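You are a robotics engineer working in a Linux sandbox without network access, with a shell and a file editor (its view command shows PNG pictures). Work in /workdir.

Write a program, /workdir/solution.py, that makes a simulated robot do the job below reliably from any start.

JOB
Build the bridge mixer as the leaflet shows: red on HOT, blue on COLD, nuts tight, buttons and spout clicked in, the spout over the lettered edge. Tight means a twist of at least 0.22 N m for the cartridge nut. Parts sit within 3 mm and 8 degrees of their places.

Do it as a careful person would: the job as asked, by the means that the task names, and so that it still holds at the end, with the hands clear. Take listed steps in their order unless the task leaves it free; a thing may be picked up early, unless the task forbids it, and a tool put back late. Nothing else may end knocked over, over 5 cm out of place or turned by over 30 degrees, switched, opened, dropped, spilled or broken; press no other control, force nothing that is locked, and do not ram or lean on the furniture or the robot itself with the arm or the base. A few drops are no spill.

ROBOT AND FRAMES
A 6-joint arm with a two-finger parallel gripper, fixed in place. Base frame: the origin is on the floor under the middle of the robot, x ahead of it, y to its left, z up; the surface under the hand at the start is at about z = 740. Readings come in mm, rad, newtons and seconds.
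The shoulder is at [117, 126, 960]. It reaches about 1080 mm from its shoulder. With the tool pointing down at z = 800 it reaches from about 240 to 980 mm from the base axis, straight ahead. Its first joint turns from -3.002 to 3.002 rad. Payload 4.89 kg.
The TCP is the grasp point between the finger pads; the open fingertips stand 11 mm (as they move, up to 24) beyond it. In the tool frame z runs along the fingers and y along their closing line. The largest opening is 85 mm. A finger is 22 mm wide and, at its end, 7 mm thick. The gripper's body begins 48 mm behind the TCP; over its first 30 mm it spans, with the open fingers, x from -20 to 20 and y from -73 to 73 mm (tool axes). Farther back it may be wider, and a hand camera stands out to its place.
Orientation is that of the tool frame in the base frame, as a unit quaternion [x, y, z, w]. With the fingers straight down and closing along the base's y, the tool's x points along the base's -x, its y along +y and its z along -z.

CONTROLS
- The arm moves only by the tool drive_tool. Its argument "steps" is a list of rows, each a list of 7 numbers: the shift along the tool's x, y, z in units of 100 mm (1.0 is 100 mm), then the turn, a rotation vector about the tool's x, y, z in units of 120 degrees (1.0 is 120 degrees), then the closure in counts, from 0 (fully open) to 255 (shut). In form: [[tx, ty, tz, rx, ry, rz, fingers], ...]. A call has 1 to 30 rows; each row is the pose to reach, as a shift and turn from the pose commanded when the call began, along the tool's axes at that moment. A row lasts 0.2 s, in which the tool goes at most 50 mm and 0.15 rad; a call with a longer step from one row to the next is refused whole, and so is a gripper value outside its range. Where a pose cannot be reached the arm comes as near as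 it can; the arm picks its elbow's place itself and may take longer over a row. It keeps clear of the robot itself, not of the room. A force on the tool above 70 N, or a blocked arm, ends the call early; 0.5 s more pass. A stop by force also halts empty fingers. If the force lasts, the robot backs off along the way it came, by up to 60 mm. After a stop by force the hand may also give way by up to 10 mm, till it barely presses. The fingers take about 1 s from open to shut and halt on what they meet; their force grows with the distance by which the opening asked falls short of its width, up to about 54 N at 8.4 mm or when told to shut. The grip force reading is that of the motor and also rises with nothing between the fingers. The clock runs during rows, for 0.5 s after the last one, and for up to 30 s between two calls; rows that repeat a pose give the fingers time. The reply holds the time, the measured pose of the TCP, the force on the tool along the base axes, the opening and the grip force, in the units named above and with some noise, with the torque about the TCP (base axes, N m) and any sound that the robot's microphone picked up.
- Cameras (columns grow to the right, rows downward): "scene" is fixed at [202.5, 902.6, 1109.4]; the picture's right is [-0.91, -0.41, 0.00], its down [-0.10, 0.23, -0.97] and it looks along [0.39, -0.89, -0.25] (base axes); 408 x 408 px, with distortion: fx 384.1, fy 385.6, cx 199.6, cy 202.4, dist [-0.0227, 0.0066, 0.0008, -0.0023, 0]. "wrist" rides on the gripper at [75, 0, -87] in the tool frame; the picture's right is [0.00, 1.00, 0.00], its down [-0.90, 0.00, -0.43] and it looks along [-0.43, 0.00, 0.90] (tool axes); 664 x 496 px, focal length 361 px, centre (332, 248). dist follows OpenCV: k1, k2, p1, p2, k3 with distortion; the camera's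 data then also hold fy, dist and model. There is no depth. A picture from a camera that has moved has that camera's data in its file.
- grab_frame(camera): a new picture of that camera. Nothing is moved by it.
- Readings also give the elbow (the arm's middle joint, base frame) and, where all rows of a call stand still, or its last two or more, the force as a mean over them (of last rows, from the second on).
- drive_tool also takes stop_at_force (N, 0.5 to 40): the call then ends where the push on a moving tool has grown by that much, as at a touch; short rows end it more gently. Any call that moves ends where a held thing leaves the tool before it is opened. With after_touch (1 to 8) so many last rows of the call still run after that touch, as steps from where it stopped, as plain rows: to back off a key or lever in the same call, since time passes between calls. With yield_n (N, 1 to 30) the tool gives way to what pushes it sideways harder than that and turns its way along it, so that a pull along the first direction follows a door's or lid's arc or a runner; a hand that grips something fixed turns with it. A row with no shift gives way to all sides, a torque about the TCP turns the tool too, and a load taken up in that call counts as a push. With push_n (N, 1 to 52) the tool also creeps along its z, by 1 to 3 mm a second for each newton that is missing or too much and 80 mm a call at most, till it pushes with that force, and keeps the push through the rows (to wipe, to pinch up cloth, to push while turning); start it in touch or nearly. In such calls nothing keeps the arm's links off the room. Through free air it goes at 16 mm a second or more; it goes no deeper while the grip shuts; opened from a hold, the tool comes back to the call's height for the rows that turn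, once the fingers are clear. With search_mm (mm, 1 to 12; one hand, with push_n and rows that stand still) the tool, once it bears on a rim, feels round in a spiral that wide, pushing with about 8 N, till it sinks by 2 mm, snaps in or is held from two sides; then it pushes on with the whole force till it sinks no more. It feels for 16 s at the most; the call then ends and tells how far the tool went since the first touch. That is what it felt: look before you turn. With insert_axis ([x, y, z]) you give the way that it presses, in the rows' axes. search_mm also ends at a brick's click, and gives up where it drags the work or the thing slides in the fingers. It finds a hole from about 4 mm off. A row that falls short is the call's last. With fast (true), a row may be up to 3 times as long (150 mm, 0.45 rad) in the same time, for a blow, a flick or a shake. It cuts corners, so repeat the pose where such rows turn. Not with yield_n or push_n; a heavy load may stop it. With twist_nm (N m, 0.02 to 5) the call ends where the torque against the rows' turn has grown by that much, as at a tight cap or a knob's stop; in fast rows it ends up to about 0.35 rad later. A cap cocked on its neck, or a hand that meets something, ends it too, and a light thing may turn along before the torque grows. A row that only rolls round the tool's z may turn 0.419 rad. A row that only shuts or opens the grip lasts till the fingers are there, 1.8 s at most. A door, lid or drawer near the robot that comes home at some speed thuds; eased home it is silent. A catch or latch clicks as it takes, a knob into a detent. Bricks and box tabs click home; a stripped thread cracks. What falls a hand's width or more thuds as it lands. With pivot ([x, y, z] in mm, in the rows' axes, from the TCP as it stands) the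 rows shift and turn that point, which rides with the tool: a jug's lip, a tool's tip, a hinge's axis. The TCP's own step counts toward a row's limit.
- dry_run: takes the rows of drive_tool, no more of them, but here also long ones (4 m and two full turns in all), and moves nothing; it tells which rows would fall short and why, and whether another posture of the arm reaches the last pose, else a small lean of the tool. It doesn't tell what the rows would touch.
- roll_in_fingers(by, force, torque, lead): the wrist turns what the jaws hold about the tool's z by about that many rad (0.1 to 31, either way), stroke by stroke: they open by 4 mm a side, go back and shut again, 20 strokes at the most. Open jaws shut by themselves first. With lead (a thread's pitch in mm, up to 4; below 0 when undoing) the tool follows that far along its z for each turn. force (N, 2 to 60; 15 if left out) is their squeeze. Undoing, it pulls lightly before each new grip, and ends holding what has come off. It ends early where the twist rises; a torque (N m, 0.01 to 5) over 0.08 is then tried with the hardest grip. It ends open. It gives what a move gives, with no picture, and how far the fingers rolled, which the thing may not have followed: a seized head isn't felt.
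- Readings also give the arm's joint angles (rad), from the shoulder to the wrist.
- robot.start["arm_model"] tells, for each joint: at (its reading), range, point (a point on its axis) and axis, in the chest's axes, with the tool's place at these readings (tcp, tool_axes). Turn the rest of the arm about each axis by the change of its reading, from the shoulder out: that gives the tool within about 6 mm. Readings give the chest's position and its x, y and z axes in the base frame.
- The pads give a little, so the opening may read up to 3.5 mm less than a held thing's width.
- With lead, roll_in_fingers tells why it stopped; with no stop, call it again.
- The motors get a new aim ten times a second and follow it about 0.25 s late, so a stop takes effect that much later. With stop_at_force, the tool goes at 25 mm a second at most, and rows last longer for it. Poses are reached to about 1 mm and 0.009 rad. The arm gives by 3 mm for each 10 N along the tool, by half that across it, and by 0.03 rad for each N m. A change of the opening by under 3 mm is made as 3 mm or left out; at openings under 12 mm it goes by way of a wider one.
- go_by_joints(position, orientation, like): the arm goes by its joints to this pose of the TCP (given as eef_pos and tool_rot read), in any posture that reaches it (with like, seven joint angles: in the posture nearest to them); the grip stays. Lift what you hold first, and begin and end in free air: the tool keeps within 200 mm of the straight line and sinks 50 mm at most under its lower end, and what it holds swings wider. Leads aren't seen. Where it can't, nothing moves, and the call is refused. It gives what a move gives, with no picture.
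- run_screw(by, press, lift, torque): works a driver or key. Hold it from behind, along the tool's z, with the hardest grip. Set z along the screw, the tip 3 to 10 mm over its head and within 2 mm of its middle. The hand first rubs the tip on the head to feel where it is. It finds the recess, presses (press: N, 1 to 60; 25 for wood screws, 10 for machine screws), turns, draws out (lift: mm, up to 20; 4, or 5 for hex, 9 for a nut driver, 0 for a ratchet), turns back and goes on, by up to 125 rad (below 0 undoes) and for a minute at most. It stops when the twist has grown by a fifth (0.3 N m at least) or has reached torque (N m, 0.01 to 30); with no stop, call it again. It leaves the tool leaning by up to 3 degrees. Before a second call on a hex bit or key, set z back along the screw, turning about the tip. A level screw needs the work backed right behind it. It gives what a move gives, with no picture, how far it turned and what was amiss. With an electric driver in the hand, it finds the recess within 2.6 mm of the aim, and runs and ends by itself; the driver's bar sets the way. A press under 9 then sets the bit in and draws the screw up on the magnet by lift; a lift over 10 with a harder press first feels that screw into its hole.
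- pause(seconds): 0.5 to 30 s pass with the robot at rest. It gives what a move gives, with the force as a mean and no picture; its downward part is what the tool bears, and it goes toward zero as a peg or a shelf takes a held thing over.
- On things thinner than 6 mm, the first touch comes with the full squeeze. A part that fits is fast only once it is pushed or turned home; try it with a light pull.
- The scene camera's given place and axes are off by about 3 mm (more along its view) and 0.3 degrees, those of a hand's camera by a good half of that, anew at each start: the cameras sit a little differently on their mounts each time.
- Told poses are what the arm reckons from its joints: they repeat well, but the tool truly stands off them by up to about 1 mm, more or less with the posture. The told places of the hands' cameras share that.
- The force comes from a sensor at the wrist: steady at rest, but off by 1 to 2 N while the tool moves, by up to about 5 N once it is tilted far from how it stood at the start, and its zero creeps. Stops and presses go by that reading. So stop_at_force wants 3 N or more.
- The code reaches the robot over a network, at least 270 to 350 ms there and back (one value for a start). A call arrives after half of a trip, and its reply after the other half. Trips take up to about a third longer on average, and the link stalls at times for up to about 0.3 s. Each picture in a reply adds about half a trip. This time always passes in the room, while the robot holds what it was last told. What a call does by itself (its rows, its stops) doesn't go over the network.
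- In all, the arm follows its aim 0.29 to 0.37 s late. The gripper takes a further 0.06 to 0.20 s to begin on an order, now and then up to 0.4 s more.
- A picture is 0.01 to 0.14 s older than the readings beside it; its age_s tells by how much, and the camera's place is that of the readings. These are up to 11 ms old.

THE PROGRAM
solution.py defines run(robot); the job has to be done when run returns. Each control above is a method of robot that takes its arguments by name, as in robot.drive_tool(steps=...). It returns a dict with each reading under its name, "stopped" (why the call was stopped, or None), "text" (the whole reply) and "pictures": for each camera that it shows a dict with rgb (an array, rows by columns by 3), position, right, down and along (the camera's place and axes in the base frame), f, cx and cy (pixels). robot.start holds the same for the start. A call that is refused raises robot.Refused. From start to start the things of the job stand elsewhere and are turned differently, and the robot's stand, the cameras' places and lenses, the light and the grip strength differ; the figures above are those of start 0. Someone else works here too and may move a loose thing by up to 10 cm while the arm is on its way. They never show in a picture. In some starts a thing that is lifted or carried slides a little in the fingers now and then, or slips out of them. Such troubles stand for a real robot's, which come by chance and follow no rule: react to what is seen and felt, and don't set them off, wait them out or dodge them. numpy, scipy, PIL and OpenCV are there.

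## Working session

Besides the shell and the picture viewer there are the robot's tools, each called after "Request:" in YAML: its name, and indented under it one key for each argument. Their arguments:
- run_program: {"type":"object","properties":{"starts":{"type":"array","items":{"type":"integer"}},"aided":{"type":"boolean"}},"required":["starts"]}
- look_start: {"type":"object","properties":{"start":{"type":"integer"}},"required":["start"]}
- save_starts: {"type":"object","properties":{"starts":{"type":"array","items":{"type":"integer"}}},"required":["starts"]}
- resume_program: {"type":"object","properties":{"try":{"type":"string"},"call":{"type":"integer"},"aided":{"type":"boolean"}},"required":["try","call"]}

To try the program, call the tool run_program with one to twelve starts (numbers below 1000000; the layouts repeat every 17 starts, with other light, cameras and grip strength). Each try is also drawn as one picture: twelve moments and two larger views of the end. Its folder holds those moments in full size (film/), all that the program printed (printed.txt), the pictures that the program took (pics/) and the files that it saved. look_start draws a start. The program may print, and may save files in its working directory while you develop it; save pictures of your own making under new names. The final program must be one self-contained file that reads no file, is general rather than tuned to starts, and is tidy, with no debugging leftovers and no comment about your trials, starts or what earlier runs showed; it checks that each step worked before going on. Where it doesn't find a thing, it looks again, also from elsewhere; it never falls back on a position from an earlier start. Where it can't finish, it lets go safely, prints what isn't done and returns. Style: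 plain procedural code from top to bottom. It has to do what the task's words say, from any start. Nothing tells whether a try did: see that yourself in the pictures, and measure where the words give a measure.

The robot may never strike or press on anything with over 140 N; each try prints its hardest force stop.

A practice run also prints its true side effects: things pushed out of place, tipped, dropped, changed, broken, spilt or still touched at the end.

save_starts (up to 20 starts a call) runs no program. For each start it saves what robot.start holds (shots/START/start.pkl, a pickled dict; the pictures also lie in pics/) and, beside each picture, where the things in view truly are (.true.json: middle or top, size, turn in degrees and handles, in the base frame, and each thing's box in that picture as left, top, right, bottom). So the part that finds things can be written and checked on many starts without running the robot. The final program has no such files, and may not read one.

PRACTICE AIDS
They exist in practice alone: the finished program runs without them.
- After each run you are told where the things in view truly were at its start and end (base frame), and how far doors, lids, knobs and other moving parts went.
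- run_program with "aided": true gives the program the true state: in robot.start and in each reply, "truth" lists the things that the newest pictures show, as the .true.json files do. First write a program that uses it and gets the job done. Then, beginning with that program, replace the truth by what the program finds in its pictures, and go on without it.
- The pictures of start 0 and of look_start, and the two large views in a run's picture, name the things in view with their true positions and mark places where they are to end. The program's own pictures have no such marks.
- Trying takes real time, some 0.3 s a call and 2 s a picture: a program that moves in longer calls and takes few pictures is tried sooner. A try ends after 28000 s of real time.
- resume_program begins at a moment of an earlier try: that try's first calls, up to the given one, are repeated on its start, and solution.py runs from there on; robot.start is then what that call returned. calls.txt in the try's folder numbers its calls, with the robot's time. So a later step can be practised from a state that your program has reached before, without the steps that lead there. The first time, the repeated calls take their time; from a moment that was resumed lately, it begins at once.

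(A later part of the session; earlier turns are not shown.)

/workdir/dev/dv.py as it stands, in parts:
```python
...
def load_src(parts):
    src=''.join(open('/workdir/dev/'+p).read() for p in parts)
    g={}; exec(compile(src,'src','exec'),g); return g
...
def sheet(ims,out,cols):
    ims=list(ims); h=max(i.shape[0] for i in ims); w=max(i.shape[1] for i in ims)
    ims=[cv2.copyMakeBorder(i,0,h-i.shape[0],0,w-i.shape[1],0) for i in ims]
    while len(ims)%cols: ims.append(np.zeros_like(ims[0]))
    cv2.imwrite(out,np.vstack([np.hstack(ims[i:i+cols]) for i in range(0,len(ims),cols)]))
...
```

```bash
cd /workdir; cat dev/p2_vision.py dev/p3_arm.py dev/collect.py
```

```text
# ---------------------------------------------------------------- pictures

def finger_reach(width):
    """How far the fingertips stand beyond the TCP at this opening."""
    return np.sqrt(57.5 ** 2 - (width / 2 - 5.5) ** 2) - 33


def hand_boxes(width):
    """The hand as boxes (low corner, high corner) in the tool frame, fingertips first."""
    gap, tip = width / 2, finger_reach(width)
    finger = [((-11, gap, tip - 38), (11, gap + 7.5, tip)),
              ((-8, gap, tip - 22), (8, gap + 14, tip - 3)),
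              ((-14, gap + 3, tip - 48), (14, gap + 24, tip - 22)),
              ((-20, min(gap + 3, 12), -50), (20, gap + 28, tip - 38)),
              ((-20, gap + 3, -78), (20, max(gap + 34, 64), tip - 44))]
    mirrored = [((a[0], -b[1], a[2]), (b[0], -a[1], b[2])) for a, b in finger]
    body = [((-20, -45, -78), (20, 45, -48)), ((-40, -45, -150), (40, 45, -78))]
    return np.array([box for pair in zip(finger, mirrored) for box in pair] + body, float)


def project(view, points):
    """Pixels and depths of points in the base frame."""
    local = (points - view.camera[:3, 3]) @ view.camera[:3, :3]
    depth = np.maximum(local[..., 2], 1.0)
    return view.centre + view.focal * local[..., :2] / depth[..., None], depth


def on_plane(view, pixels, height):
    """Where the rays through these pixels meet a level plane."""
    pixels = np.atleast_2d(pixels)
    rays = np.c_[(pixels - view.centre) / view.focal, np.ones(len(pixels))] @ view.camera[:3, :3].T
    return view.camera[:3, 3] + rays * ((height - view.camera[2, 3]) / np.minimum(rays[:, 2:], -1e-6))


def lookup(image, pixels):
    """Nearest samples of an image; pixels outside it give its border."""
    pixels = np.rint(pixels).astype(int)
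    return image[pixels[..., 1].clip(0, image.shape[0] - 1), pixels[..., 0].clip(0, image.shape[1] - 1)]


def colour_classes(rgb):
    """Label each pixel as brass, red, blue, green or plain, after taking out the colour cast."""
    smooth = cv2.GaussianBlur(rgb.astype(np.float32), (0, 0), 0.8) + 4
    lit = smooth[smooth.sum(2) > np.percentile(smooth.sum(2), 40)]
    cast = np.clip(np.median(lit / lit.mean(1, keepdims=True), 0), 0.8, 1.2)
    red, green, blue = np.moveaxis(np.log(smooth / cast), 2, 0)
    classes = np.zeros(red.shape, np.uint8)
    classes[(green - blue > 0.33) & (red - green > 0.08)] = BRASS
    classes[(red - green > 0.45) & (red - green > 1.6 * (green - blue))] = RED
    classes[(blue - green > 0.24) & (blue - red > 0.4)] = BLUE
    classes[(green - red > 0.2) & (green - blue > 0.25)] = GREEN
    return classes


def make_view(picture, tool, width, mount_error):
    """A picture with its camera, its edge field, its colours and the part that the hand leaves free."""
    rgb, focal = picture["rgb"], picture["f"]
    centre = np.array([picture["cx"], picture["cy"]]) - 0.5
    if picture.get("dist") is not None:
        lens = np.array([[focal, 0, centre[0]], [0, picture.get("fy", focal), centre[1]], [0, 0, 1]])
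        ideal = np.array([[focal, 0, centre[0]], [0, focal, centre[1]], [0, 0, 1]])
        rgb = cv2.undistort(rgb, lens, np.array(picture["dist"], float), None, ideal)
    axes = np.array([picture[key] for key in ("right", "down", "along")], float).T
    told = pose(picture["position"], Rotation.from_matrix(axes).as_matrix())
    view = SimpleNamespace(rgb=rgb, focal=focal, centre=centre, camera=told @ mount_error, tool=tool,
                           colours=colour_classes(rgb))
    view.tone = cv2.GaussianBlur(np.log(rgb.astype(np.float32) + 25), (0, 0), 0.8)
    dx, dy = (cv2.Sobel(view.tone, cv2.CV_32F, a, 1 - a, scale=1 / 8) for a in (1, 0))
    energy = (dx * dx + dy * dy).mean(2)
    view.faint = max(2.5 * np.sqrt(np.median(energy)), 0.012)
    free = np.zeros(rgb.shape[:2], np.uint8)
    free[3:-3, 3:-3] = 1
    for low, high in hand_boxes(width):
        corners = project(view, apply(tool, grid(*zip(low, high))))[0]
        cv2.fillConvexPoly(free, cv2.convexHull(np.rint(corners.clip(-3000, 3000)).astype(np.int32)), 0)
    view.free = cv2.erode(free, np.ones((5, 5), np.uint8)) > 0
    scale = view.free / (energy + view.faint ** 2)
    view.field = np.dstack([(dx * dx - dy * dy).mean(2) * scale, (2 * dx * dy).mean(2) * scale]).astype(np.float32)
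    return view


# ---------------------------------------------------------------- fitting a shape to pictures

def unhidden(model, points, outward, eye):
    """Which points of a model the model itself does not hide from the eye."""
    steps = np.geomspace(0.6, 2 * model.radius, 22)[:, None, None]
    cells = (points + 1.1 * model.cell * outward - model.low + steps * unit(eye - points)) / model.cell + 0.5
    cells = np.clip(cells.astype(int), 0, np.array(model.solid.shape) - 1)
    return ~model.solid[cells[..., 0], cells[..., 1], cells[..., 2]].any(0)


def outline(model, where, view):
    """Visible edge and silhouette points of a model: base-frame points, pixels and picture normals."""
    eye = apply(np.linalg.inv(where), view.camera[:3, 3])
    centres, axes, (radius, radial, axial) = model.hoops[:, :3], model.hoops[:, 3:6], model.hoops[:, 6:].T
    height = ((eye - centres) * axes).sum(1)
    toward = eye - centres - height[:, None] * axes
    cosine = (radial * radius - axial * height) / np.maximum(radial * np.linalg.norm(toward, axis=1), 1e-9)
    toward, found = unit(toward), [model.edges]
    for side in (-1, 1):
        out = toward * cosine[:, None] + side * np.cross(axes, toward) * np.sqrt(1 - np.minimum(cosine ** 2, 1))[:, None]
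        points, normals = centres + radius[:, None] * out, radial[:, None] * out + axial[:, None] * axes
        found.append(np.c_[points, unit(np.cross(normals, eye - points)), normals][abs(cosine) < 1])
    edges = np.vstack(found)
    edges = edges[unhidden(model, edges[:, :3], edges[:, 6:], eye)]
    points = apply(where, edges[:, :3])
    pixels, depth = project(view, points)
    along = project(view, points + edges[:, 3:6] @ where[:3, :3].T)[0] - pixels
    keep = np.linalg.norm(along, axis=1) * depth > 0.3 * view.focal
    return points[keep], pixels[keep], unit(along[keep])[:, ::-1] * [1, -1]


def painted(model, where, view):
    """Pixels and colours of the visible skin of a model."""
    eye = apply(np.linalg.inv(where), view.camera[:3, 3])
    skin = model.skin[(unit(eye - model.skin[:, :3]) * model.skin[:, 3:6]).sum(1) > 0.35]
    skin = skin[unhidden(model, skin[:, :3], skin[:, 3:6], eye)]
    return project(view, apply(where, skin[:, :3]))[0], skin[:, 6].astype(int)


def edge_offsets(view, pixels, normals, reach):
    """For each outline point: the distance along its normal to the picture's edge, and that edge's weight."""
    steps = np.arange(-reach - 1.5, reach + 1.6, 0.5)
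    spots = (pixels[:, None] + normals[:, None] * steps[:, None]).astype(np.float32)
    tone = cv2.remap(view.tone, spots, None, cv2.INTER_LINEAR, borderMode=cv2.BORDER_REPLICATE)
    slope = np.sqrt(((tone[:, 2:] - tone[:, :-2]) ** 2).mean(2))
    left, middle, right, steps = slope[:, :-2], slope[:, 1:-1], slope[:, 2:], steps[2:-2]
    facing = (lookup(view.field, spots[:, 2:-2]) * doubled(normals)[:, None]).sum(2).clip(0)
    merit = ((middle >= left) & (middle > right)) * facing * np.sqrt(middle) * np.exp(-(steps / reach) ** 2)
    rows, best = np.arange(len(pixels)), merit.argmax(1)
    left, middle, right = left[rows, best], middle[rows, best], right[rows, best]
    offsets = steps[best] + (0.25 * (right - left) / np.maximum(2 * middle - left - right, 1e-9)).clip(-0.5, 0.5)
    return offsets, facing[rows, best] * (merit[rows, best] > 0)


def doubled(normals):
    """Edge directions in the form in which the edge field holds them: at twice their angle."""
    return np.c_[normals[:, 0] ** 2 - normals[:, 1] ** 2, 2 * normals[:, 0] * normals[:, 1]]


def edge_equations(model, where, view, reach):
    """Outline points, pixel shift per mm of their motion, the shifts wanted, and their weights."""
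    points, pixels, normals = outline(model, where, view)
    keep = lookup(view.free, pixels)
    if keep.sum() < 4:
        return np.zeros((0, 3)), np.zeros((0, 3)), np.zeros(0), np.zeros(0)
    points, pixels, normals = points[keep], pixels[keep], normals[keep]
    offsets, weights = edge_offsets(view, pixels, normals, reach)
    slope = np.c_[view.focal * normals, -((pixels - view.centre) * normals).sum(1)] / project(view, points)[1][:, None]
    return points, slope @ view.camera[:3, :3].T, offsets, weights


def solve(rows, offsets, weights, prior, pull, reach):
    """A robust least-squares step, drawn toward pull with the stiffness matrix prior."""
    step = np.zeros(rows.shape[1])
    for width in (reach, reach / 2, reach / 4):
        trust = weights / (1 + ((offsets - rows @ step) / width) ** 2) ** 2
        step = np.linalg.solve((rows.T * trust) @ rows + prior, (rows.T * trust) @ offsets + prior @ pull)
    return step


def nudged(where, step, pivot):
    rotation = turn(step[3:], 1)
    return pose(pivot + step[:3] + rotation @ (where[:3, 3] - pivot), rotation @ where[:3, :3])


def refine(model, where, views, reaches=(5, 4, 3, 2, 2), slack=(8, 8, 8, 0.3, 0.3, 0.3), axes=np.eye(3)):
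    """Pull a pose onto the pictures' edges; slack is how far it may shift and turn along the axes."""
    frame = np.kron(np.eye(2), axes)
    prior = frame @ np.diag(np.array(slack, float) ** -2) @ frame.T
    gone = np.zeros(6)
    for reach in reaches:
        pivot = apply(where, model.middle)
        points, slopes, offsets, weights = map(np.concatenate, zip(*(edge_equations(model, where, v, reach) for v in views)))
        step = solve(np.c_[slopes, np.cross(points - pivot, slopes)], offsets, weights, prior, -gone, reach)
        where, gone = nudged(where, step, pivot), gone + step
    return where


def match(model, where, views):
    """How well a pose explains the pictures: the share of its outline found, and of its colours."""
    edges, colours = [np.zeros(0)], [np.zeros(0)]
    for view in views:
        _, _, offsets, weights = edge_equations(model, where, view, 2)
        edges.append(weights * np.exp(-offsets ** 2 / 1.5))
        pixels, wanted = painted(model, where, view)
        colours.append((lookup(view.colours, pixels) == wanted)[lookup(view.free, pixels)])
    edges, colours = np.concatenate(edges), np.concatenate(colours)
    return edges.sum() / (len(edges) + 5), colours.sum() / max(len(colours), 1)


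# ---------------------------------------------------------------- the arm

DOWN = np.diag([-1.0, 1.0, -1.0])
CAMERA = pose((75, 0, -87), np.array([[0, -0.903, -0.4296], [1, 0, 0], [0, -0.4296, 0.903]]))
UPPER_ARM, FOREARM, SIDE_STEP, WRIST_STEP, HAND_LENGTH = 425.0, 392.2, 134.0, 100.0, 242.0
ROLL_LIMIT, OPEN, SHUT, FULL_WIDTH = 2.95, 0, 255, 85.3

arm = SimpleNamespace()


def start_arm(robot):
    arm.robot, arm.grip, arm.mount_error = robot, OPEN, pose()
    arm.shoulder = np.array(robot.start["chest position"], float) + robot.start["arm_model"]["point"][0]
    take_reading(robot.start)
    arm.aim = arm.tool


def take_reading(reply):
    arm.reply = reply
    arm.tool = pose(reply["eef_pos"], Rotation.from_quat(reply["tool_rot"]).as_matrix())
    arm.width, arm.roll = reply["grip_width"], reply["joint angles"][-1]
    arm.force = np.array(reply["contact_force"], float)


def posture(tool):
    """Reach to spare, first and last joint angle, and the places of the wrist's joints and the elbow."""
    wrist = tool[:3, 3] - HAND_LENGTH * tool[:3, 2] - arm.shoulder
    radius = max(np.hypot(wrist[0], wrist[1]), SIDE_STEP + 1)
    heading = np.arctan2(wrist[1], wrist[0]) - np.arcsin(SIDE_STEP / radius)
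    ahead, left = turn(Z, heading)[:, :2].T
    link = np.cross(tool[:3, 2], left)
    inner = wrist - WRIST_STEP * unit(link)
    end = inner - SIDE_STEP * left
    length = np.linalg.norm(end)
    rise = np.arctan2(end[2], end @ ahead) + np.arccos(
        np.clip((UPPER_ARM ** 2 + length ** 2 - FOREARM ** 2) / (2 * UPPER_ARM * length), -1, 1))
    elbow = UPPER_ARM * (np.cos(rise) * ahead + np.sin(rise) * Z)
    spare = min(UPPER_ARM + FOREARM - 6 - length, length - 230, radius - 270, 500 * (np.linalg.norm(link) - 0.4))
    roll = np.arctan2(left @ tool[:3, 0], left @ tool[:3, 1])
    return SimpleNamespace(spare=spare, heading=heading, roll=roll,
                           joints=arm.shoulder + np.array([wrist, inner, end, elbow]))


def within_reach(tool, margin=0):
    stance = posture(tool)
    return stance.spare > margin and abs(stance.roll) < ROLL_LIMIT


def drawn_in(tool):
    """The pose, drawn toward the shoulder as far as is needed to reach it."""
    inward = unit((arm.shoulder - tool[:3, 3]) * [1, 1, 0])
    far = np.linalg.norm((tool[:3, 3] - arm.shoulder)[:2]) > 600
    for distance in range(0, 200, 10):
        moved = shifted(tool, inward * distance * (1 if far else -1))
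        if posture(moved).spare > 2:
            return moved
    return tool


def lean_and_yaw(rotation):
    lean = swing(-Z, rotation[:, 2])
    return rotvec(lean), rotvec(lean.T @ rotation @ DOWN)[2]


def between(start, end, step=45.0, angle=0.135):
    """Poses along the straight way, turning the way round that the last joint allows."""
    (lean0, yaw0), (lean1, yaw1) = lean_and_yaw(start[:3, :3]), lean_and_yaw(end[:3, :3])
    first, last = posture(start), posture(end)
    by_joints = last.heading - first.heading - last.roll + first.roll
    yaw = yaw1 - yaw0 + 2 * np.pi * np.round((by_joints - yaw1 + yaw0) / (2 * np.pi))
    shift = end[:3, 3] - start[:3, 3]
    count = int(np.ceil(max(np.linalg.norm(shift) / step, (abs(yaw) + np.linalg.norm(lean1 - lean0)) / angle, 1e-3)))
    return [pose(start[:3, 3] + s * shift, turn(lean0 + s * (lean1 - lean0), 1) @ turn(Z, yaw0 + s * yaw) @ DOWN)
            for s in np.arange(1, count + 1) / count]


def drive(poses, **options):
    """Send poses as rows, and keep track of the pose that is commanded. Returns why it stopped, or None."""
    for first in range(0, len(poses), 30):
        batch = poses[first:first + 30]
        steps = [np.linalg.inv(arm.aim) @ p for p in batch]
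        rows = [[*map(float, s[:3, 3] / 100), *map(float, rotvec(s[:3, :3]) / np.radians(120)), arm.grip] for s in steps]
        take_reading(arm.robot.drive_tool(steps=rows, **options))
        along = arm.tool[:3, 2]
        give = 0.15 * (arm.force + along * (along @ arm.force)) * (np.linalg.norm(arm.force) > 4)
        shift = arm.tool[:3, 3] - give - batch[-1][:3, 3]
        twist = rotvec(arm.tool[:3, :3] @ batch[-1][:3, :3].T)
        arm.aim = pose(batch[-1][:3, 3] + shift * (0.35 if np.linalg.norm(shift) < 1.7 else 1),
                       turn(twist, 0.2 if np.linalg.norm(twist) < 0.014 else 1) @ batch[-1][:3, :3])
        if arm.reply["stopped"]:
            return arm.reply["stopped"]
    return None


def go(*stops, brisk=False, **options):
    """Move through these poses in straight lines."""
    poses = []
    for start, end in zip((arm.aim, *stops), stops):
        poses += between(start, end, 70, 0.3) if brisk else between(start, end)
    if brisk:
        poses[-1:] = between([arm.aim, *poses][-2], poses[-1], 35, 0.15)
        options["fast"] = True
    return drive(poses, **options)


def closure(width):
    return int(np.clip(round(3 * (FULL_WIDTH - width)), OPEN, SHUT))


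def set_grip(counts):
    arm.grip = counts
    drive([arm.aim])


def look():
    picture = arm.robot.grab_frame(camera="wrist")["pictures"]["wrist"]
    return make_view(picture, arm.tool, arm.width, arm.mount_error)


def viewpoint(target, distance, pixel, rotation):
    """The tool pose from which the target shows this far off the picture's middle, in focal lengths."""
    ray = rotation @ CAMERA[:3, :3] @ unit(np.array([*pixel, 1.0]))
    return pose(target - distance * ray - rotation @ CAMERA[:3, 3], rotation)


import pickle,time
LOG=[]
def shot(tag):
    r=arm.robot.grab_frame(camera="wrist"); p=dict(r['pictures']['wrist']); p['rgb']=cv2.imencode('.png',p['rgb'])[1]
    LOG.append((tag,p,arm.tool,arm.width,r.get('truth')))
    t=r.get('truth'); t=t['things'] if isinstance(t,dict) else t
    for x in t or []: TH[(x['name'],tuple(x['centre']))]=x
TH={}
def stand(target,dist,pixel,yaw=0,leans=(0,12,24,36)):
    for lean in leans:
        T=viewpoint(np.array(target,float),dist,pixel,turn(Z,yaw)@turn(Y,-np.radians(lean))@DOWN)
        if within_reach(T,3): return T
    print('no stand',target); return drawn_in(T)
def gob(T):
    s=go(T,brisk=True)
    e=np.linalg.norm(arm.tool[:3,3]-T[:3,3])
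    if s or e>2 or abs(posture(arm.tool).roll-arm.roll)>0.02: print('off',s,round(e,1),T[:3,3].round(),posture(T).spare,posture(arm.tool).roll,arm.roll)
def run(robot):
    t0=time.time(); start_arm(robot)
    gob(stand((700,50,770),470,(0,-0.25))); shot('over')
    b=[x for x in TH.values() if x['name']=='mixer base'][0]['centre']; B=np.array([b[0],b[1],752.])
    for yaw,lean,d in ((0,0,300),(2.1,0,250),(1.0,25,270),(-1.0,25,270),(-2.1,0,250),(0,-15,240)):
        gob(stand(B+[0,0,60],d,(0,-0.2),yaw,(lean,))); shot('cal')
    for i,x in enumerate((-150,40,220)):
        for y in (-420,-205,10,225,440)[::(-1)**i]:
            gob(stand(B+[x,y,0],330,(0,-0.22))); shot('survey')
    parts=[x for x in TH.values() if not x['name'].startswith('mixer')]
    hard=[x for x in parts if x['tilt']>2 or x['name'] in('swan-neck spout','lift rod','spout ring')]
    for x in sorted(hard,key=lambda x:x['centre'][1]):
        c=np.array(x['centre']); yaw=np.arctan2(c[1],c[0]-60); d=260 if x['name']=='swan-neck spout' else 200
        for px in ((-0.33,-0.35),(0.33,-0.1)):
            T=stand(c,d,px,yaw); T[2,3]=max(T[2,3],915 if any(p['name']=='swan-neck spout' and p['tilt']<10 for p in parts) else 860)
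            gob(T); shot('close '+x['name']+' %d %d'%tuple(c[:2]))
    pickle.dump((LOG,list(TH.values())),open('data.pkl','wb'))
    print([(x['centre'],x['size'],x['yaw'],x['tilt'],x['foot_top_z']) for x in TH.values() if x['name']=='mixer leaflet'],B,len(parts),time.time()-t0)
```

```bash
cd /workdir; cat dev/dv.py dev/mont.py /tmp/hd.py dev/base0.py; ls runs runs/009_start0 shots/0 shots/0/pics
```

```text
import sys,pickle,glob,json,time,os
import numpy as np, cv2
def load_src(parts):
    src=''.join(open('/workdir/dev/'+p).read() for p in parts)
    g={}; exec(compile(src,'src','exec'),g); return g
def overlay(g,view,items,centre=None,half=60,scale=4,mask=False):
    if centre is None: centre=g['project'](view,g['apply'](items[0][1],items[0][0].middle))[0]
    c=np.rint(centre).astype(int); im=view.rgb[...,::-1].copy()
    if mask: im[~view.free]=im[~view.free]//2+[60,0,60]
    im=cv2.copyMakeBorder(im,1000,1000,1000,1000,0)
    c=c.clip(-500,1000)
    im=im[c[1]+1000-half:c[1]+1000+half,c[0]+1000-half:c[0]+1000+half]
    im=cv2.resize(im,None,fx=scale,fy=scale,interpolation=cv2.INTER_CUBIC)
    for m,T in items:
        _,px,n=g['outline'](m,T,view)
        for p in (px-c+half+0.5)*scale-0.5: cv2.circle(im,tuple(np.rint(p*16).astype(int)),14,(255,0,255),-1,cv2.LINE_AA,4)
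    return im
def sheet(ims,out,cols):
    ims=list(ims); h=max(i.shape[0] for i in ims); w=max(i.shape[1] for i in ims)
    ims=[cv2.copyMakeBorder(i,0,h-i.shape[0],0,w-i.shape[1],0) for i in ims]
    while len(ims)%cols: ims.append(np.zeros_like(ims[0]))
    cv2.imwrite(out,np.vstack([np.hstack(ims[i:i+cols]) for i in range(0,len(ims),cols)]))
def fit_dims(g,build,par,groups,calib=False,iters=(6,4,3,2,2),slack=(8,8,8,.3,.3,.3),sig=3):
    """groups: list of [T,views,slack]; fits the params (dict) and poses."""
    from scipy.spatial import cKDTree
    keys=list(par); par=dict(par); err=np.eye(4); p0=dict(par)
    for reach in iters:
        m=build(**par); ms=[build(**{**par,k:par[k]+0.2}) for k in keys]
        n=len(keys)+6*len(groups)+6; rows=[];off=[];ws=[]
        for gi,G in enumerate(groups):
            T=G[0]; piv=T[:3,3]
            for v in G[1]:
                P,px,nr=g['outline'](m,T,v); k=g['lookup'](v.free,px); px,nr=px[k],nr[k]
                p,s,o,w=g['edge_equations'](m,T,v,reach)
                if not len(o): continue
                J=np.zeros((len(o),n))
                for j,m2 in enumerate(ms):
                    P2,px2,nr2=g['outline'](m2,T,v)
                    d,i=cKDTree(np.c_[P2,3*g['doubled'](nr2)]).query(np.c_[p,3*g['doubled'](nr)])
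                    x=((px2[i]-px)*g['unit'](nr+nr2[i]*np.sign((nr*nr2[i]).sum(1))[:,None])).sum(1)/0.2
                    J[:,j]=np.where((d<1.6)&(abs(x)<6),x,0)
                a=len(keys)+6*gi; J[:,a:a+6]=np.c_[s,np.cross(p-piv,s)]
                Rc=v.camera[:3,:3]; J[:,-6:]=np.c_[-s@Rc,-np.cross(p-v.camera[:3,3],s)@Rc]
                rows.append(J);off.append(o);ws.append(w)
        pr=[sig/10]*len(keys)+sum([list(G[2]) for G in groups],[])+([2,2,2,.005,.005,.005] if calib else [1e-6]*6)
        st=g['solve'](np.vstack(rows),np.concatenate(off),np.concatenate(ws),np.diag(np.array(pr)**-2.),np.zeros(n),reach)
        for j,k in enumerate(keys): par[k]+=st[j]
        E=g['pose'](st[-6:-3],g['turn'](st[-3:],1)); err=err@E; seen=set()
        for gi,G in enumerate(groups):
            a=len(keys)+6*gi; G[0]=g['nudged'](G[0],st[a:a+6],G[0][:3,3].copy())
            for v in G[1]:
                if id(v) not in seen: v.camera=v.camera@E; seen.add(id(v))
    m=build(**par)
    print({k:round(float(v),2) for k,v in par.items()})
    for G in groups: print('  ',G[0][:3,3].round(2),np.degrees(g['rotvec'](G[0][:3,:3])).round(1),np.round(g['match'](m,G[0],G[1]),2))
    return m,err
import sys,cv2,numpy as np
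def mont(fs,out,cols=3,scale=1,crop=None):
    ims=[]
    for f in fs:
        im=cv2.imread(f) if isinstance(f,str) else f
        if crop: im=im[crop[1]:crop[3],crop[0]:crop[2]]
        if scale!=1: im=cv2.resize(im,None,fx=scale,fy=scale,interpolation=cv2.INTER_CUBIC if scale>1 else cv2.INTER_AREA)
        im=np.ascontiguousarray(im)
        if isinstance(f,str): cv2.putText(im,f.split('/')[-1][:-4],(5,15),0,.5,(0,255,255),1)
        ims.append(im)
    while len(ims)%cols: ims.append(np.zeros_like(ims[0]))
    cv2.imwrite(out,np.vstack([np.hstack(ims[i:i+cols]) for i in range(0,len(ims),cols)]))
if __name__=='__main__':
    a=sys.argv; crop=tuple(map(int,a[4].split(','))) if a[4]!='-' else None
    mont(a[5:],a[1],int(a[2]),float(a[3]),crop)
__import__('sys').path.insert(0,'/workdir/dev')
from dv import *
g=load_src(['p1_models.py','p2_vision.py']); globals().update({k:v for k,v in g.items() if k[0]!='_'})
def V(run,n,w=85,err=np.eye(4)):
    p,t,R=pickle.load(open(f'/workdir/runs/{run}_start0/{n}.pkl','rb')); return make_view(p,pose(t,R),w,err)
import numpy as np, cv2, time, pickle
from scipy.spatial.transform import Rotation as Rot
DOWN=np.diag([-1.,1.,-1.])
S={}
def Rz(a): return Rot.from_euler('z',a,degrees=True).as_matrix()
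def Ry(a): return Rot.from_euler('y',a,degrees=True).as_matrix()
def Rx(a): return Rot.from_euler('x',a,degrees=True).as_matrix()
def note(r):
    S['r']=r; S['p']=np.array(r['eef_pos'],float); S['R']=Rot.from_quat(r['tool_rot']).as_matrix()
    return r
def init(robot):
    S['robot']=robot; note(robot.start); S['g']=0
def rows_to(p,R,step=45,ang=0.14,g=None):
    d=S['R'].T@(np.array(p,float)-S['p']); rv=Rot.from_matrix(S['R'].T@R).as_rotvec()
    n=int(max(1,np.ceil(np.linalg.norm(d)/step),np.ceil(np.linalg.norm(rv)/ang)))
    return [list(d*k/n/100)+list(rv*k/n/np.radians(120))+[S['g']] for k in range(1,n+1)]
def move(p,R,step=45,**kw):
    while True:
        rows=rows_to(p,R,step); last=len(rows)<=30; rows=rows[:30]
        r=note(S['robot'].drive_tool(steps=rows,**kw))
        if r['stopped']: 
            print('stopped',r['stopped']); return r
        if last: return r
def err(p,R): return (S['p']-p).round(1), np.degrees(Rot.from_matrix(S['R']@R.T).as_rotvec()).round(2)
def snap(robot,name):
    r=robot.grab_frame(camera='wrist'); w=r['pictures']['wrist']
    pickle.dump((w,S['p'],S['R']),open(name+'.pkl','wb'))
    cv2.imwrite('my_'+name+'.png',w['rgb'][::-1,::-1,::-1])
def look(robot,name,t,dist,R,safe=900):
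    along=R@np.array([-.43,0,.903]); down=R@np.array([-.903,0,-.43])
    d=along-down*0.2; d/=np.linalg.norm(d)
    c=np.array(t,float)-dist*d
    p=c-R@np.array([75,0,-87.])
    if S['p'][2]<safe-5: move([S['p'][0],S['p'][1],safe],S['R'])
    move([p[0],p[1],max(p[2],safe)],R); r=move(p,R); print(name,p.round(),*err(p,R))
    snap(robot,name)
def show(tag):
    r=S['r']; extra=[l for l in r['text'].split('\n') if not l.startswith(('clock','eef','tool_rot','contact','torque','grip_w','finger_f','joint','elbow','chest'))]
    print(tag,r['clock'],r['eef_pos'],'F',r['contact_force'],'T',r['torque'],'w',r['grip_width'],r['finger_force'],(r['stopped'] or '')[:40],[e[:150] for e in extra if not e.startswith('stopped in row')])
def grip(c,n=1):
    S['g']=c; return note(S['robot'].drive_tool(steps=[[0]*6+[c]]*n))
def ext(w): return 11+np.sqrt(57.5**2-(w/2-5.5)**2)-44
def cnt(w): return int(np.clip(round((85.3-w)*3),0,255))
def down(dz,f=5,step=3,**kw):
    n=int(min(30,np.ceil(abs(dz)/step)))
    return note(S['robot'].drive_tool(steps=[[0,0,dz*k/n/100,0,0,0,S['g']] for k in range(1,n+1)],stop_at_force=f,**kw))
def fine(p,R):
    move(p,R)
    for k in range(3):
        if np.abs(S['p']-p).max()<0.5: break
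        move(S['p']+0.7*(p-S['p']),R)
def pick(x,y,ztip,w,yaw,extra=20):
    R=Rz(yaw)@DOWN
    move([S['p'][0],S['p'][1],950],S['R']); S['g']=cnt(w+extra); move([x,y,950],R)
    p=np.array([x,y,ztip+ext(w)]); move(p+[0,0,30],R); fine(p,R); show(' at'); grip(255); show(' shut')
    move([x,y,950],R); show(' up')

def profile(tag,dz,step=2,fmax=45):
    out=[]
    for k in range(int(dz/step)):
        r=note(S['robot'].drive_tool(steps=[[0,0,step/100,0,0,0,S['g']]]))
        out.append('%.1f:%.0f(%.0f,%.0f)'%(S['p'][2],r['contact_force'][2],*r['contact_force'][:2]))
        ex=[l for l in r['text'].split('\n') if 'sound' in l or 'click' in l]
        if ex: out.append(str(ex))
        if r['contact_force'][2]>fmax or r['stopped']: break
    print(tag,' '.join(out))
def away(w):
    grip(cnt(w)); show(' open'); move([S['p'][0],S['p'][1],950],S['R'])
runs:
002_start0
003_start0
004_start0
005_start0
006_start0
007_start0
008_start1
008_start11
009_start0
009_start2
009_start3
009_start4
009_start5
009_start6
009_start7
009_start8

runs/009_start0:
calls.txt
data.pkl
film
film.png
pics
printed.txt
solution.py

shots/0:
pics
start.pkl

shots/0/pics:
000_scene.json
000_scene.png
000_scene.true.json
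000_wrist.json
000_wrist.png
000_wrist.true.json
```

Request:
run_program:
  starts: [9,10,12,13,14,15,16]
  aided: true

```text
start 9: the program ran to its end; ended at 79 s after 60 calls; force stops 0; side effects: none; picture: runs/010_start9/film.png
truly, at the start (base frame, mm): red cartridge middle [670.0, -296.0, 787.0], turned 151.0 degrees; tap shroud middle [693.0, 364.0, 769.0], turned 84.0 degrees; cross handle middle [771.0, 365.0, 761.0], turned -74.0 degrees; blue cartridge middle [885.0, -16.0, 787.0], turned -127.0 degrees; tap shroud middle [932.0, 126.0, 769.0], turned 62.0 degrees; cross handle middle [785.0, -255.0, 761.0], turned -60.0 degrees; flow limiter middle [908.0, -241.0, 760.0], turned -176.0 degrees; spout ring middle [848.0, 406.0, 748.0], turned 111.0 degrees; lift rod middle [935.0, -165.0, 793.0], turned -90.0 degrees; cartridge nut middle [617.0, 184.0, 748.0], turned -101.0 degrees; red button middle [920.0, 39.0, 758.0], turned 100.0 degrees; cartridge nut middle [636.0, -157.0, 755.0], turned 168.0 degrees; blue button middle [826.0, 247.0, 758.0], turned 35.0 degrees; swan-neck spout middle [1014.0, 311.0, 759.0], turned 134.0 degrees; mixer base middle [760.0, 35.0, 789.0], turned -90.0 degrees
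truly, at the end (base frame, mm): red cartridge middle [670.0, -296.0, 787.0], turned 151.0 degrees; tap shroud middle [693.0, 364.0, 769.0], turned 84.0 degrees; cross handle middle [771.0, 365.0, 761.0], turned -74.0 degrees; blue cartridge middle [885.0, -16.0, 787.0], turned -127.0 degrees; tap shroud middle [932.0, 126.0, 769.0], turned 62.0 degrees; cross handle middle [785.0, -255.0, 761.0], turned -60.0 degrees; flow limiter middle [908.0, -241.0, 760.0], turned -176.0 degrees; spout ring middle [848.0, 406.0, 748.0], turned 111.0 degrees; lift rod middle [935.0, -165.0, 793.0], turned -90.0 degrees; cartridge nut middle [617.0, 184.0, 748.0], turned -101.0 degrees; red button middle [920.0, 39.0, 758.0], turned 100.0 degrees; cartridge nut middle [636.0, -157.0, 755.0], turned 168.0 degrees; blue button middle [826.0, 247.0, 758.0], turned 35.0 degrees; swan-neck spout middle [1014.0, 311.0, 759.0], turned 134.0 degrees; mixer board middle [810.0, 35.0, 758.0], turned -90.0 degrees; mixer base middle [760.0, 35.0, 789.0], turned -90.0 degrees
[([1085.0, 35.0, 873.0], [420.0, 193.0, 265.0], -90.0, 0, [740.0, 1005.0])] [760.  35. 752.] 14 69.0959677696228

start 10: the program ran to its end; ended at 89 s after 64 calls; force stops 0; side effects: none; picture: runs/010_start10/film.png
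truly, at the start (base frame, mm): red cartridge middle [644.0, -101.0, 787.0], turned 9.0 degrees; tap shroud middle [574.0, 362.0, 769.0], turned -57.0 degrees; cross handle middle [724.0, 345.0, 761.0], turned -109.0 degrees; blue cartridge middle [772.0, 206.0, 787.0], turned -140.0 degrees; tap shroud middle [769.0, -33.0, 769.0], turned 177.0 degrees; cross handle middle [813.0, -198.0, 761.0], turned 177.0 degrees; flow limiter middle [888.0, -160.0, 748.0], turned -91.0 degrees; spout ring middle [787.0, 433.0, 756.0], turned -28.0 degrees; lift rod middle [835.0, -115.0, 793.0], turned -90.0 degrees; cartridge nut middle [504.0, 309.0, 748.0], turned -33.0 degrees; red button middle [801.0, 30.0, 758.0], turned -156.0 degrees; cartridge nut middle [596.0, -264.0, 756.0], turned 122.0 degrees; blue button middle [801.0, 308.0, 758.0], turned -5.0 degrees; swan-neck spout middle [671.0, 455.0, 760.0], turned 90.0 degrees
truly, at the end (base frame, mm): red cartridge middle [644.0, -101.0, 787.0], turned 9.0 degrees; tap shroud middle [574.0, 362.0, 769.0], turned -57.0 degrees; cross handle middle [724.0, 345.0, 761.0], turned -109.0 degrees; blue cartridge middle [772.0, 206.0, 787.0], turned -140.0 degrees; tap shroud middle [769.0, -33.0, 769.0], turned 177.0 degrees; cross handle middle [813.0, -198.0, 761.0], turned 177.0 degrees; flow limiter middle [888.0, -160.0, 748.0], turned -91.0 degrees; spout ring middle [787.0, 433.0, 756.0], turned -28.0 degrees; lift rod middle [835.0, -115.0, 793.0], turned -90.0 degrees; cartridge nut middle [504.0, 309.0, 748.0], turned -33.0 degrees; red button middle [801.0, 30.0, 758.0], turned -156.0 degrees; cartridge nut middle [596.0, -264.0, 756.0], turned 122.0 degrees; blue button middle [801.0, 308.0, 758.0],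 turned -5.0 degrees; swan-neck spout middle [671.0, 455.0, 760.0], turned 90.0 degrees; mixer base middle [660.0, 85.0, 789.0], turned -90.0 degrees; mixer board middle [710.0, 85.0, 758.0], turned -90.0 degrees
off None 3.4 [ 671. -235.  860.] 252.12122796318567 -0.11929847114507947 -0.119
off None 4.5 [ 953. -112.  860.] 8.809884784426345 -0.08873639813416394 -0.089
off None 2.6 [ 887. -223.  860.] 52.00076892591835 -0.23174257373472273 -0.232
[([985.0, 85.0, 873.0], [420.0, 193.0, 265.0], -90.0, 0, [740.0, 1005.0]), ([1002.0, 90.0, 874.0], [420.0, 193.0, 265.0], -89.0, 1, [740.0, 1008.0]), ([999.0, 89.0, 873.0], [420.0, 193.0, 265.0], -89.0, 0, [740.0, 1005.0])] [660.  85. 752.] 14 78.81280255317688

start 12: the program ran to its end; ended at 89 s after 64 calls; force stops 0; side effects: none; picture: runs/010_start12/film.png
truly, at the start (base frame, mm): red cartridge middle [667.0, -86.0, 787.0], turned 45.0 degrees; tap shroud middle [632.0, 455.0, 763.0], turned -49.0 degrees; cross handle middle [787.0, 466.0, 761.0], turned -23.0 degrees; blue cartridge middle [885.0, 122.0, 787.0], turned 174.0 degrees; tap shroud middle [935.0, 53.0, 769.0], turned 45.0 degrees; cross handle middle [942.0, -211.0, 758.0], turned 170.0 degrees; flow limiter middle [844.0, -120.0, 760.0], turned -172.0 degrees; spout ring middle [843.0, 365.0, 760.0], turned 38.0 degrees; lift rod middle [935.0, -65.0, 793.0], turned -90.0 degrees; cartridge nut middle [619.0, 341.0, 748.0], turned -83.0 degrees; red button middle [824.0, -54.0, 758.0], turned 33.0 degrees; cartridge nut middle [729.0, -100.0, 760.0], turned -72.0 degrees; blue button middle [922.0, 262.0, 758.0], turned -178.0 degrees; swan-neck spout middle [962.0, 477.0, 758.0], turned 59.0 degrees
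truly, at the end (base frame, mm): red cartridge middle [667.0, -86.0, 787.0], turned 45.0 degrees; tap shroud middle [632.0, 455.0, 763.0], turned -49.0 degrees; cross handle middle [787.0, 466.0, 761.0], turned -23.0 degrees; blue cartridge middle [885.0, 122.0, 787.0], turned 174.0 degrees; tap shroud middle [935.0, 53.0, 769.0], turned 45.0 degrees; cross handle middle [942.0, -211.0, 758.0], turned 170.0 degrees; flow limiter middle [844.0, -120.0, 760.0], turned -172.0 degrees; spout ring middle [843.0, 365.0, 760.0], turned 38.0 degrees; lift rod middle [935.0, -65.0, 793.0], turned -90.0 degrees; cartridge nut middle [619.0, 341.0, 748.0], turned -83.0 degrees; cartridge nut middle [729.0, -100.0, 760.0], turned -72.0 degrees; blue button middle [922.0, 262.0, 758.0], turned -178.0 degrees; swan-neck spout middle [962.0, 477.0, 758.0], turned 59.0 degrees; mixer leaflet middle [1090.0, 159.0, 873.0], turned -89.0 degrees; mixer board middle [810.0, 135.0, 758.0], turned -90.0 degrees; mixer base middle [760.0, 135.0, 789.0], turned -90.0 degrees
[([1090.0, 159.0, 873.0], [420.0, 193.0, 265.0], -89.0, 0, [740.0, 1005.0])] [760. 135. 752.] 14 77.72242164611816

start 13: the program ran to its end; ended at 82 s after 60 calls; force stops 0; side effects: none; picture: runs/010_start13/film.png
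truly, at the start (base frame, mm): red cartridge middle [551.0, -251.0, 775.0], turned 94.0 degrees; tap shroud middle [637.0, 388.0, 764.0], turned -170.0 degrees; cross handle middle [801.0, 351.0, 761.0], turned 13.0 degrees; blue cartridge middle [894.0, 130.0, 787.0], turned 79.0 degrees; tap shroud middle [863.0, -82.0, 769.0], turned -19.0 degrees; cross handle middle [738.0, -233.0, 761.0], turned 180.0 degrees; flow limiter middle [791.0, -224.0, 760.0], turned 82.0 degrees; spout ring middle [823.0, 274.0, 760.0], turned -59.0 degrees; lift rod middle [885.0, -165.0, 793.0], turned -90.0 degrees; cartridge nut middle [618.0, 165.0, 760.0], turned 69.0 degrees; red button middle [801.0, -108.0, 758.0], turned -162.0 degrees; cartridge nut middle [623.0, -293.0, 760.0], turned 79.0 degrees; blue button middle [901.0, 63.0, 758.0], turned 174.0 degrees; swan-neck spout middle [935.0, 379.0, 757.0], turned 11.0 degrees; mixer base middle [710.0, 35.0, 789.0], turned -90.0 degrees; mixer board middle [760.0, 35.0, 758.0], turned -90.0 degrees
truly, at the end (base frame, mm): red cartridge middle [551.0, -251.0, 775.0], turned 94.0 degrees; tap shroud middle [637.0, 388.0, 764.0], turned -170.0 degrees; cross handle middle [801.0, 351.0, 761.0], turned 13.0 degrees; blue cartridge middle [894.0, 130.0, 787.0], turned 79.0 degrees; tap shroud middle [863.0, -82.0, 769.0], turned -19.0 degrees; cross handle middle [738.0, -233.0, 761.0], turned 180.0 degrees; spout ring middle [823.0, 274.0, 760.0], turned -59.0 degrees; lift rod middle [885.0, -165.0, 793.0], turned -90.0 degrees; cartridge nut middle [618.0, 165.0, 760.0], turned 69.0 degrees; cartridge nut middle [623.0, -293.0, 760.0], turned 79.0 degrees; blue button middle [901.0, 63.0, 758.0], turned 174.0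 degrees; swan-neck spout middle [935.0, 379.0, 757.0], turned 11.0 degrees; mixer base middle [710.0, 35.0, 789.0], turned -90.0 degrees; mixer board middle [760.0, 35.0, 758.0], turned -90.0 degrees
off None 2.5 [ 950. -117.  896.] 3.553803832780659 -0.08813176826555431 -0.087
off None 2.2 [854. 348. 863.] 40.51802795178253 -0.08381911329129828 -0.084
off None 2.0 [854. 219. 860.] 84.18124080299629 -0.24208806303029412 -0.241
[([1040.0, 51.0, 873.0], [420.0, 193.0, 265.0], -88.0, 0, [740.0, 1005.0])] [710.  35. 752.] 14 72.67151236534119

start 14: the program ran to its end; ended at 95 s after 68 calls; force stops 0; side effects: none; picture: runs/010_start14/film.png
truly, at the start (base frame, mm): red cartridge middle [518.0, -102.0, 775.0], turned 162.0 degrees; tap shroud middle [600.0, 415.0, 757.0], turned -11.0 degrees; cross handle middle [706.0, 322.0, 761.0], turned 179.0 degrees; blue cartridge middle [842.0, 186.0, 787.0], turned 23.0 degrees; tap shroud middle [777.0, 99.0, 769.0], turned 158.0 degrees; cross handle middle [879.0, -284.0, 757.0], turned 167.0 degrees; flow limiter middle [896.0, -194.0, 748.0], turned 98.0 degrees; spout ring middle [830.0, 387.0, 755.0], turned 51.0 degrees; lift rod middle [835.0, -165.0, 793.0], turned -90.0 degrees; cartridge nut middle [539.0, 220.0, 755.0], turned -105.0 degrees; red button middle [808.0, -105.0, 758.0], turned 20.0 degrees; cartridge nut middle [513.0, -261.0, 748.0], turned 59.0 degrees; blue button middle [767.0, 203.0, 758.0], turned -143.0 degrees; swan-neck spout middle [731.0, 410.0, 759.0], turned 90.0 degrees; mixer base middle [660.0, 35.0, 789.0], turned -90.0 degrees; mixer board middle [710.0, 35.0, 758.0], turned -90.0 degrees
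truly, at the end (base frame, mm): red cartridge middle [518.0, -102.0, 775.0], turned 162.0 degrees; tap shroud middle [600.0, 415.0, 757.0], turned -11.0 degrees; cross handle middle [706.0, 322.0, 761.0], turned 179.0 degrees; blue cartridge middle [842.0, 186.0, 787.0], turned 23.0 degrees; tap shroud middle [777.0, 99.0, 769.0], turned 158.0 degrees; cross handle middle [879.0, -284.0, 757.0], turned 167.0 degrees; flow limiter middle [896.0, -194.0, 748.0], turned 98.0 degrees; spout ring middle [830.0, 387.0, 755.0], turned 51.0 degrees; lift rod middle [835.0, -165.0, 793.0], turned -90.0 degrees; cartridge nut middle [539.0, 220.0, 755.0], turned -105.0 degrees; red button middle [808.0, -105.0, 758.0], turned 20.0 degrees; cartridge nut middle [513.0, -261.0, 748.0], turned 59.0 degrees; blue button middle [767.0, 203.0, 758.0], turned -143.0 degrees; swan-neck spout middle [731.0, 410.0, 759.0], turned 90.0 degrees; mixer board middle [710.0, 35.0, 758.0], turned -90.0 degrees; mixer base middle [660.0, 35.0, 789.0], turned -90.0 degrees
[([992.0, 53.0, 873.0], [420.0, 193.0, 265.0], -89.0, 0, [740.0, 1005.0]), ([995.0, 54.0, 873.0], [420.0, 193.0, 265.0], -88.0, 0, [740.0, 1005.0])] [660.  35. 752.] 14 80.30194044113159

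start 15: the program ran to its end; ended at 89 s after 60 calls; force stops 0; side effects: none; picture: runs/010_start15/film.png
truly, at the start (base frame, mm): red cartridge middle [623.0, -192.0, 787.0], turned 129.0 degrees; tap shroud middle [606.0, 378.0, 769.0], turned -169.0 degrees; cross handle middle [783.0, 362.0, 761.0], turned 76.0 degrees; blue cartridge middle [816.0, 200.0, 787.0], turned -23.0 degrees; tap shroud middle [851.0, -27.0, 769.0], turned -90.0 degrees; cross handle middle [883.0, -225.0, 761.0], turned -55.0 degrees; flow limiter middle [722.0, -148.0, 760.0], turned -4.0 degrees; spout ring middle [787.0, 444.0, 748.0], turned 159.0 degrees; lift rod middle [885.0, -115.0, 793.0], turned -90.0 degrees; cartridge nut middle [575.0, 268.0, 748.0], turned 123.0 degrees; cartridge nut middle [615.0, -263.0, 757.0], turned 67.0 degrees; blue button middle [850.0, 309.0, 758.0], turned -114.0 degrees; swan-neck spout middle [902.0, 444.0, 756.0], turned 61.0 degrees
truly, at the end (base frame, mm): red cartridge middle [623.0, -192.0, 787.0], turned 129.0 degrees; tap shroud middle [606.0, 378.0, 769.0], turned -169.0 degrees; cross handle middle [783.0, 362.0, 761.0], turned 76.0 degrees; blue cartridge middle [816.0, 200.0, 787.0], turned -23.0 degrees; tap shroud middle [851.0, -27.0, 769.0], turned -90.0 degrees; cross handle middle [883.0, -225.0, 761.0], turned -55.0 degrees; flow limiter middle [722.0, -148.0, 760.0], turned -4.0 degrees; spout ring middle [787.0, 444.0, 748.0], turned 159.0 degrees; lift rod middle [885.0, -115.0, 793.0], turned -90.0 degrees; cartridge nut middle [575.0, 268.0, 748.0], turned 123.0 degrees; cartridge nut middle [615.0, -263.0, 757.0], turned 67.0 degrees; blue button middle [850.0, 309.0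, 758.0], turned -114.0 degrees; swan-neck spout middle [902.0, 444.0, 756.0], turned 61.0 degrees; mixer leaflet middle [1039.0, 85.0, 873.0], turned -89.0 degrees; mixer board middle [760.0, 85.0, 758.0], turned -90.0 degrees; mixer base middle [710.0, 85.0, 789.0], turned -90.0 degrees
[([1039.0, 85.0, 873.0], [420.0, 193.0, 265.0], -89.0, 0, [740.0, 1005.0])] [710.  85. 752.] 14 75.38427448272705

start 16: the program ran to its end; ended at 95 s after 64 calls; force stops 0; side effects: none; picture: runs/010_start16/film.png
truly, at the start (base frame, mm): red cartridge middle [656.0, -90.0, 787.0], turned 144.0 degrees; tap shroud middle [687.0, 368.0, 769.0], turned 6.0 degrees; cross handle middle [770.0, 390.0, 753.0], turned 96.0 degrees; blue cartridge middle [856.0, 223.0, 787.0], turned 12.0 degrees; tap shroud middle [873.0, -106.0, 769.0], turned -17.0 degrees; cross handle middle [843.0, -321.0, 752.0], turned 23.0 degrees; flow limiter middle [961.0, -295.0, 760.0], turned 12.0 degrees; spout ring middle [880.0, 404.0, 748.0], turned 130.0 degrees; lift rod middle [935.0, -165.0, 793.0], turned -90.0 degrees; cartridge nut middle [630.0, 167.0, 748.0], turned 116.0 degrees; red button middle [857.0, 109.0, 758.0], turned 28.0 degrees; cartridge nut middle [676.0, -302.0, 760.0], turned -45.0 degrees; blue button middle [936.0, 67.0, 758.0], turned -152.0 degrees; swan-neck spout middle [961.0, 318.0, 762.0], turned 72.0 degrees
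truly, at the end (base frame, mm): red cartridge middle [656.0, -90.0, 787.0], turned 144.0 degrees; tap shroud middle [687.0, 368.0, 769.0], turned 6.0 degrees; cross handle middle [770.0, 390.0, 753.0], turned 96.0 degrees; blue cartridge middle [856.0, 223.0, 787.0], turned 12.0 degrees; tap shroud middle [873.0, -106.0, 769.0], turned -17.0 degrees; cross handle middle [843.0, -321.0, 752.0], turned 23.0 degrees; flow limiter middle [961.0, -295.0, 760.0], turned 12.0 degrees; spout ring middle [880.0, 404.0, 748.0], turned 130.0 degrees; lift rod middle [935.0, -165.0, 793.0], turned -90.0 degrees; cartridge nut middle [630.0, 167.0, 748.0], turned 116.0 degrees; red button middle [857.0, 109.0, 758.0], turned 28.0 degrees; cartridge nut middle [676.0, -302.0, 760.0], turned -45.0 degrees; blue button middle [936.0, 67.0, 758.0], turned -152.0 degrees; swan-neck spout middle [961.0, 318.0, 762.0], turned 72.0 degrees; mixer board middle [810.0, 35.0, 758.0], turned -90.0 degrees; mixer base middle [760.0, 35.0, 789.0], turned -90.0 degrees
[([1085.0, 35.0, 873.0], [420.0, 193.0, 265.0], -90.0, 0, [740.0, 1005.0])] [760.  35. 752.] 14 80.02360606193542
```

```bash
cd /workdir; cat > /tmp/ld.py <<'E'
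__import__('sys').path.insert(0,'/workdir/dev')
from dv import *
g=load_src(['p1_models.py','p2_vision.py']); globals().update({k:v for k,v in g.items() if k[0]!='_'})
def LD(s):
    f=sorted(glob.glob(f'/workdir/runs/0[01][089]_start{s}/data.pkl'))[-1]
    LOG,TH=pickle.load(open(f,'rb'))
    for l in LOG: l[1]['rgb']=cv2.imdecode(l[1]['rgb'],1)
    return LOG,TH
E
python3 - <<'E'
exec(open('/tmp/ld.py').read())
ims=[]
for s in (0,1,2,3,10,14):
    L,T=LD(s); ims.append(np.ascontiguousarray(L[0][1]['rgb'][::-1,::-1,::-1]))
sheet(ims,'/tmp/a.png',3)
L,T=LD(10)
print([l[0] for l in L]); print(json.dumps(T[0])); print([t for t in T if 'spout' in t['name']])
E
```

```text
['over', 'cal', 'cal', 'cal', 'cal', 'cal', 'cal', 'survey', 'survey', 'survey', 'survey', 'survey', 'survey', 'survey', 'survey', 'survey', 'survey', 'survey', 'survey', 'survey', 'survey', 'survey', 'close cartridge nut 596 -264', 'close cartridge nut 596 -264', 'close flow limiter 888 -160', 'close flow limiter 888 -160', 'close lift rod 835 -115', 'close lift rod 835 -115', 'close spout ring 787 433', 'close spout ring 787 433', 'close swan-neck spout 671 455', 'close swan-neck spout 671 455']
{"name": "red cartridge", "centre": [644.0, -101.0, 787.0], "size": [25.0, 25.0, 70.0], "yaw": 9.0, "tilt": 0, "foot_top_z": [752.0, 822.0]}
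[{'name': 'spout ring', 'centre': [787.0, 433.0, 756.0], 'size': [36.0, 36.0, 16.0], 'yaw': -28.0, 'tilt': 33, 'foot_top_z': [736.0, 777.0]}, {'name': 'swan-neck spout', 'centre': [671.0, 455.0, 760.0], 'size': [36.0, 109.0, 135.0], 'yaw': 90.0, 'tilt': 87, 'foot_top_z': [738.0, 781.0]}]
```

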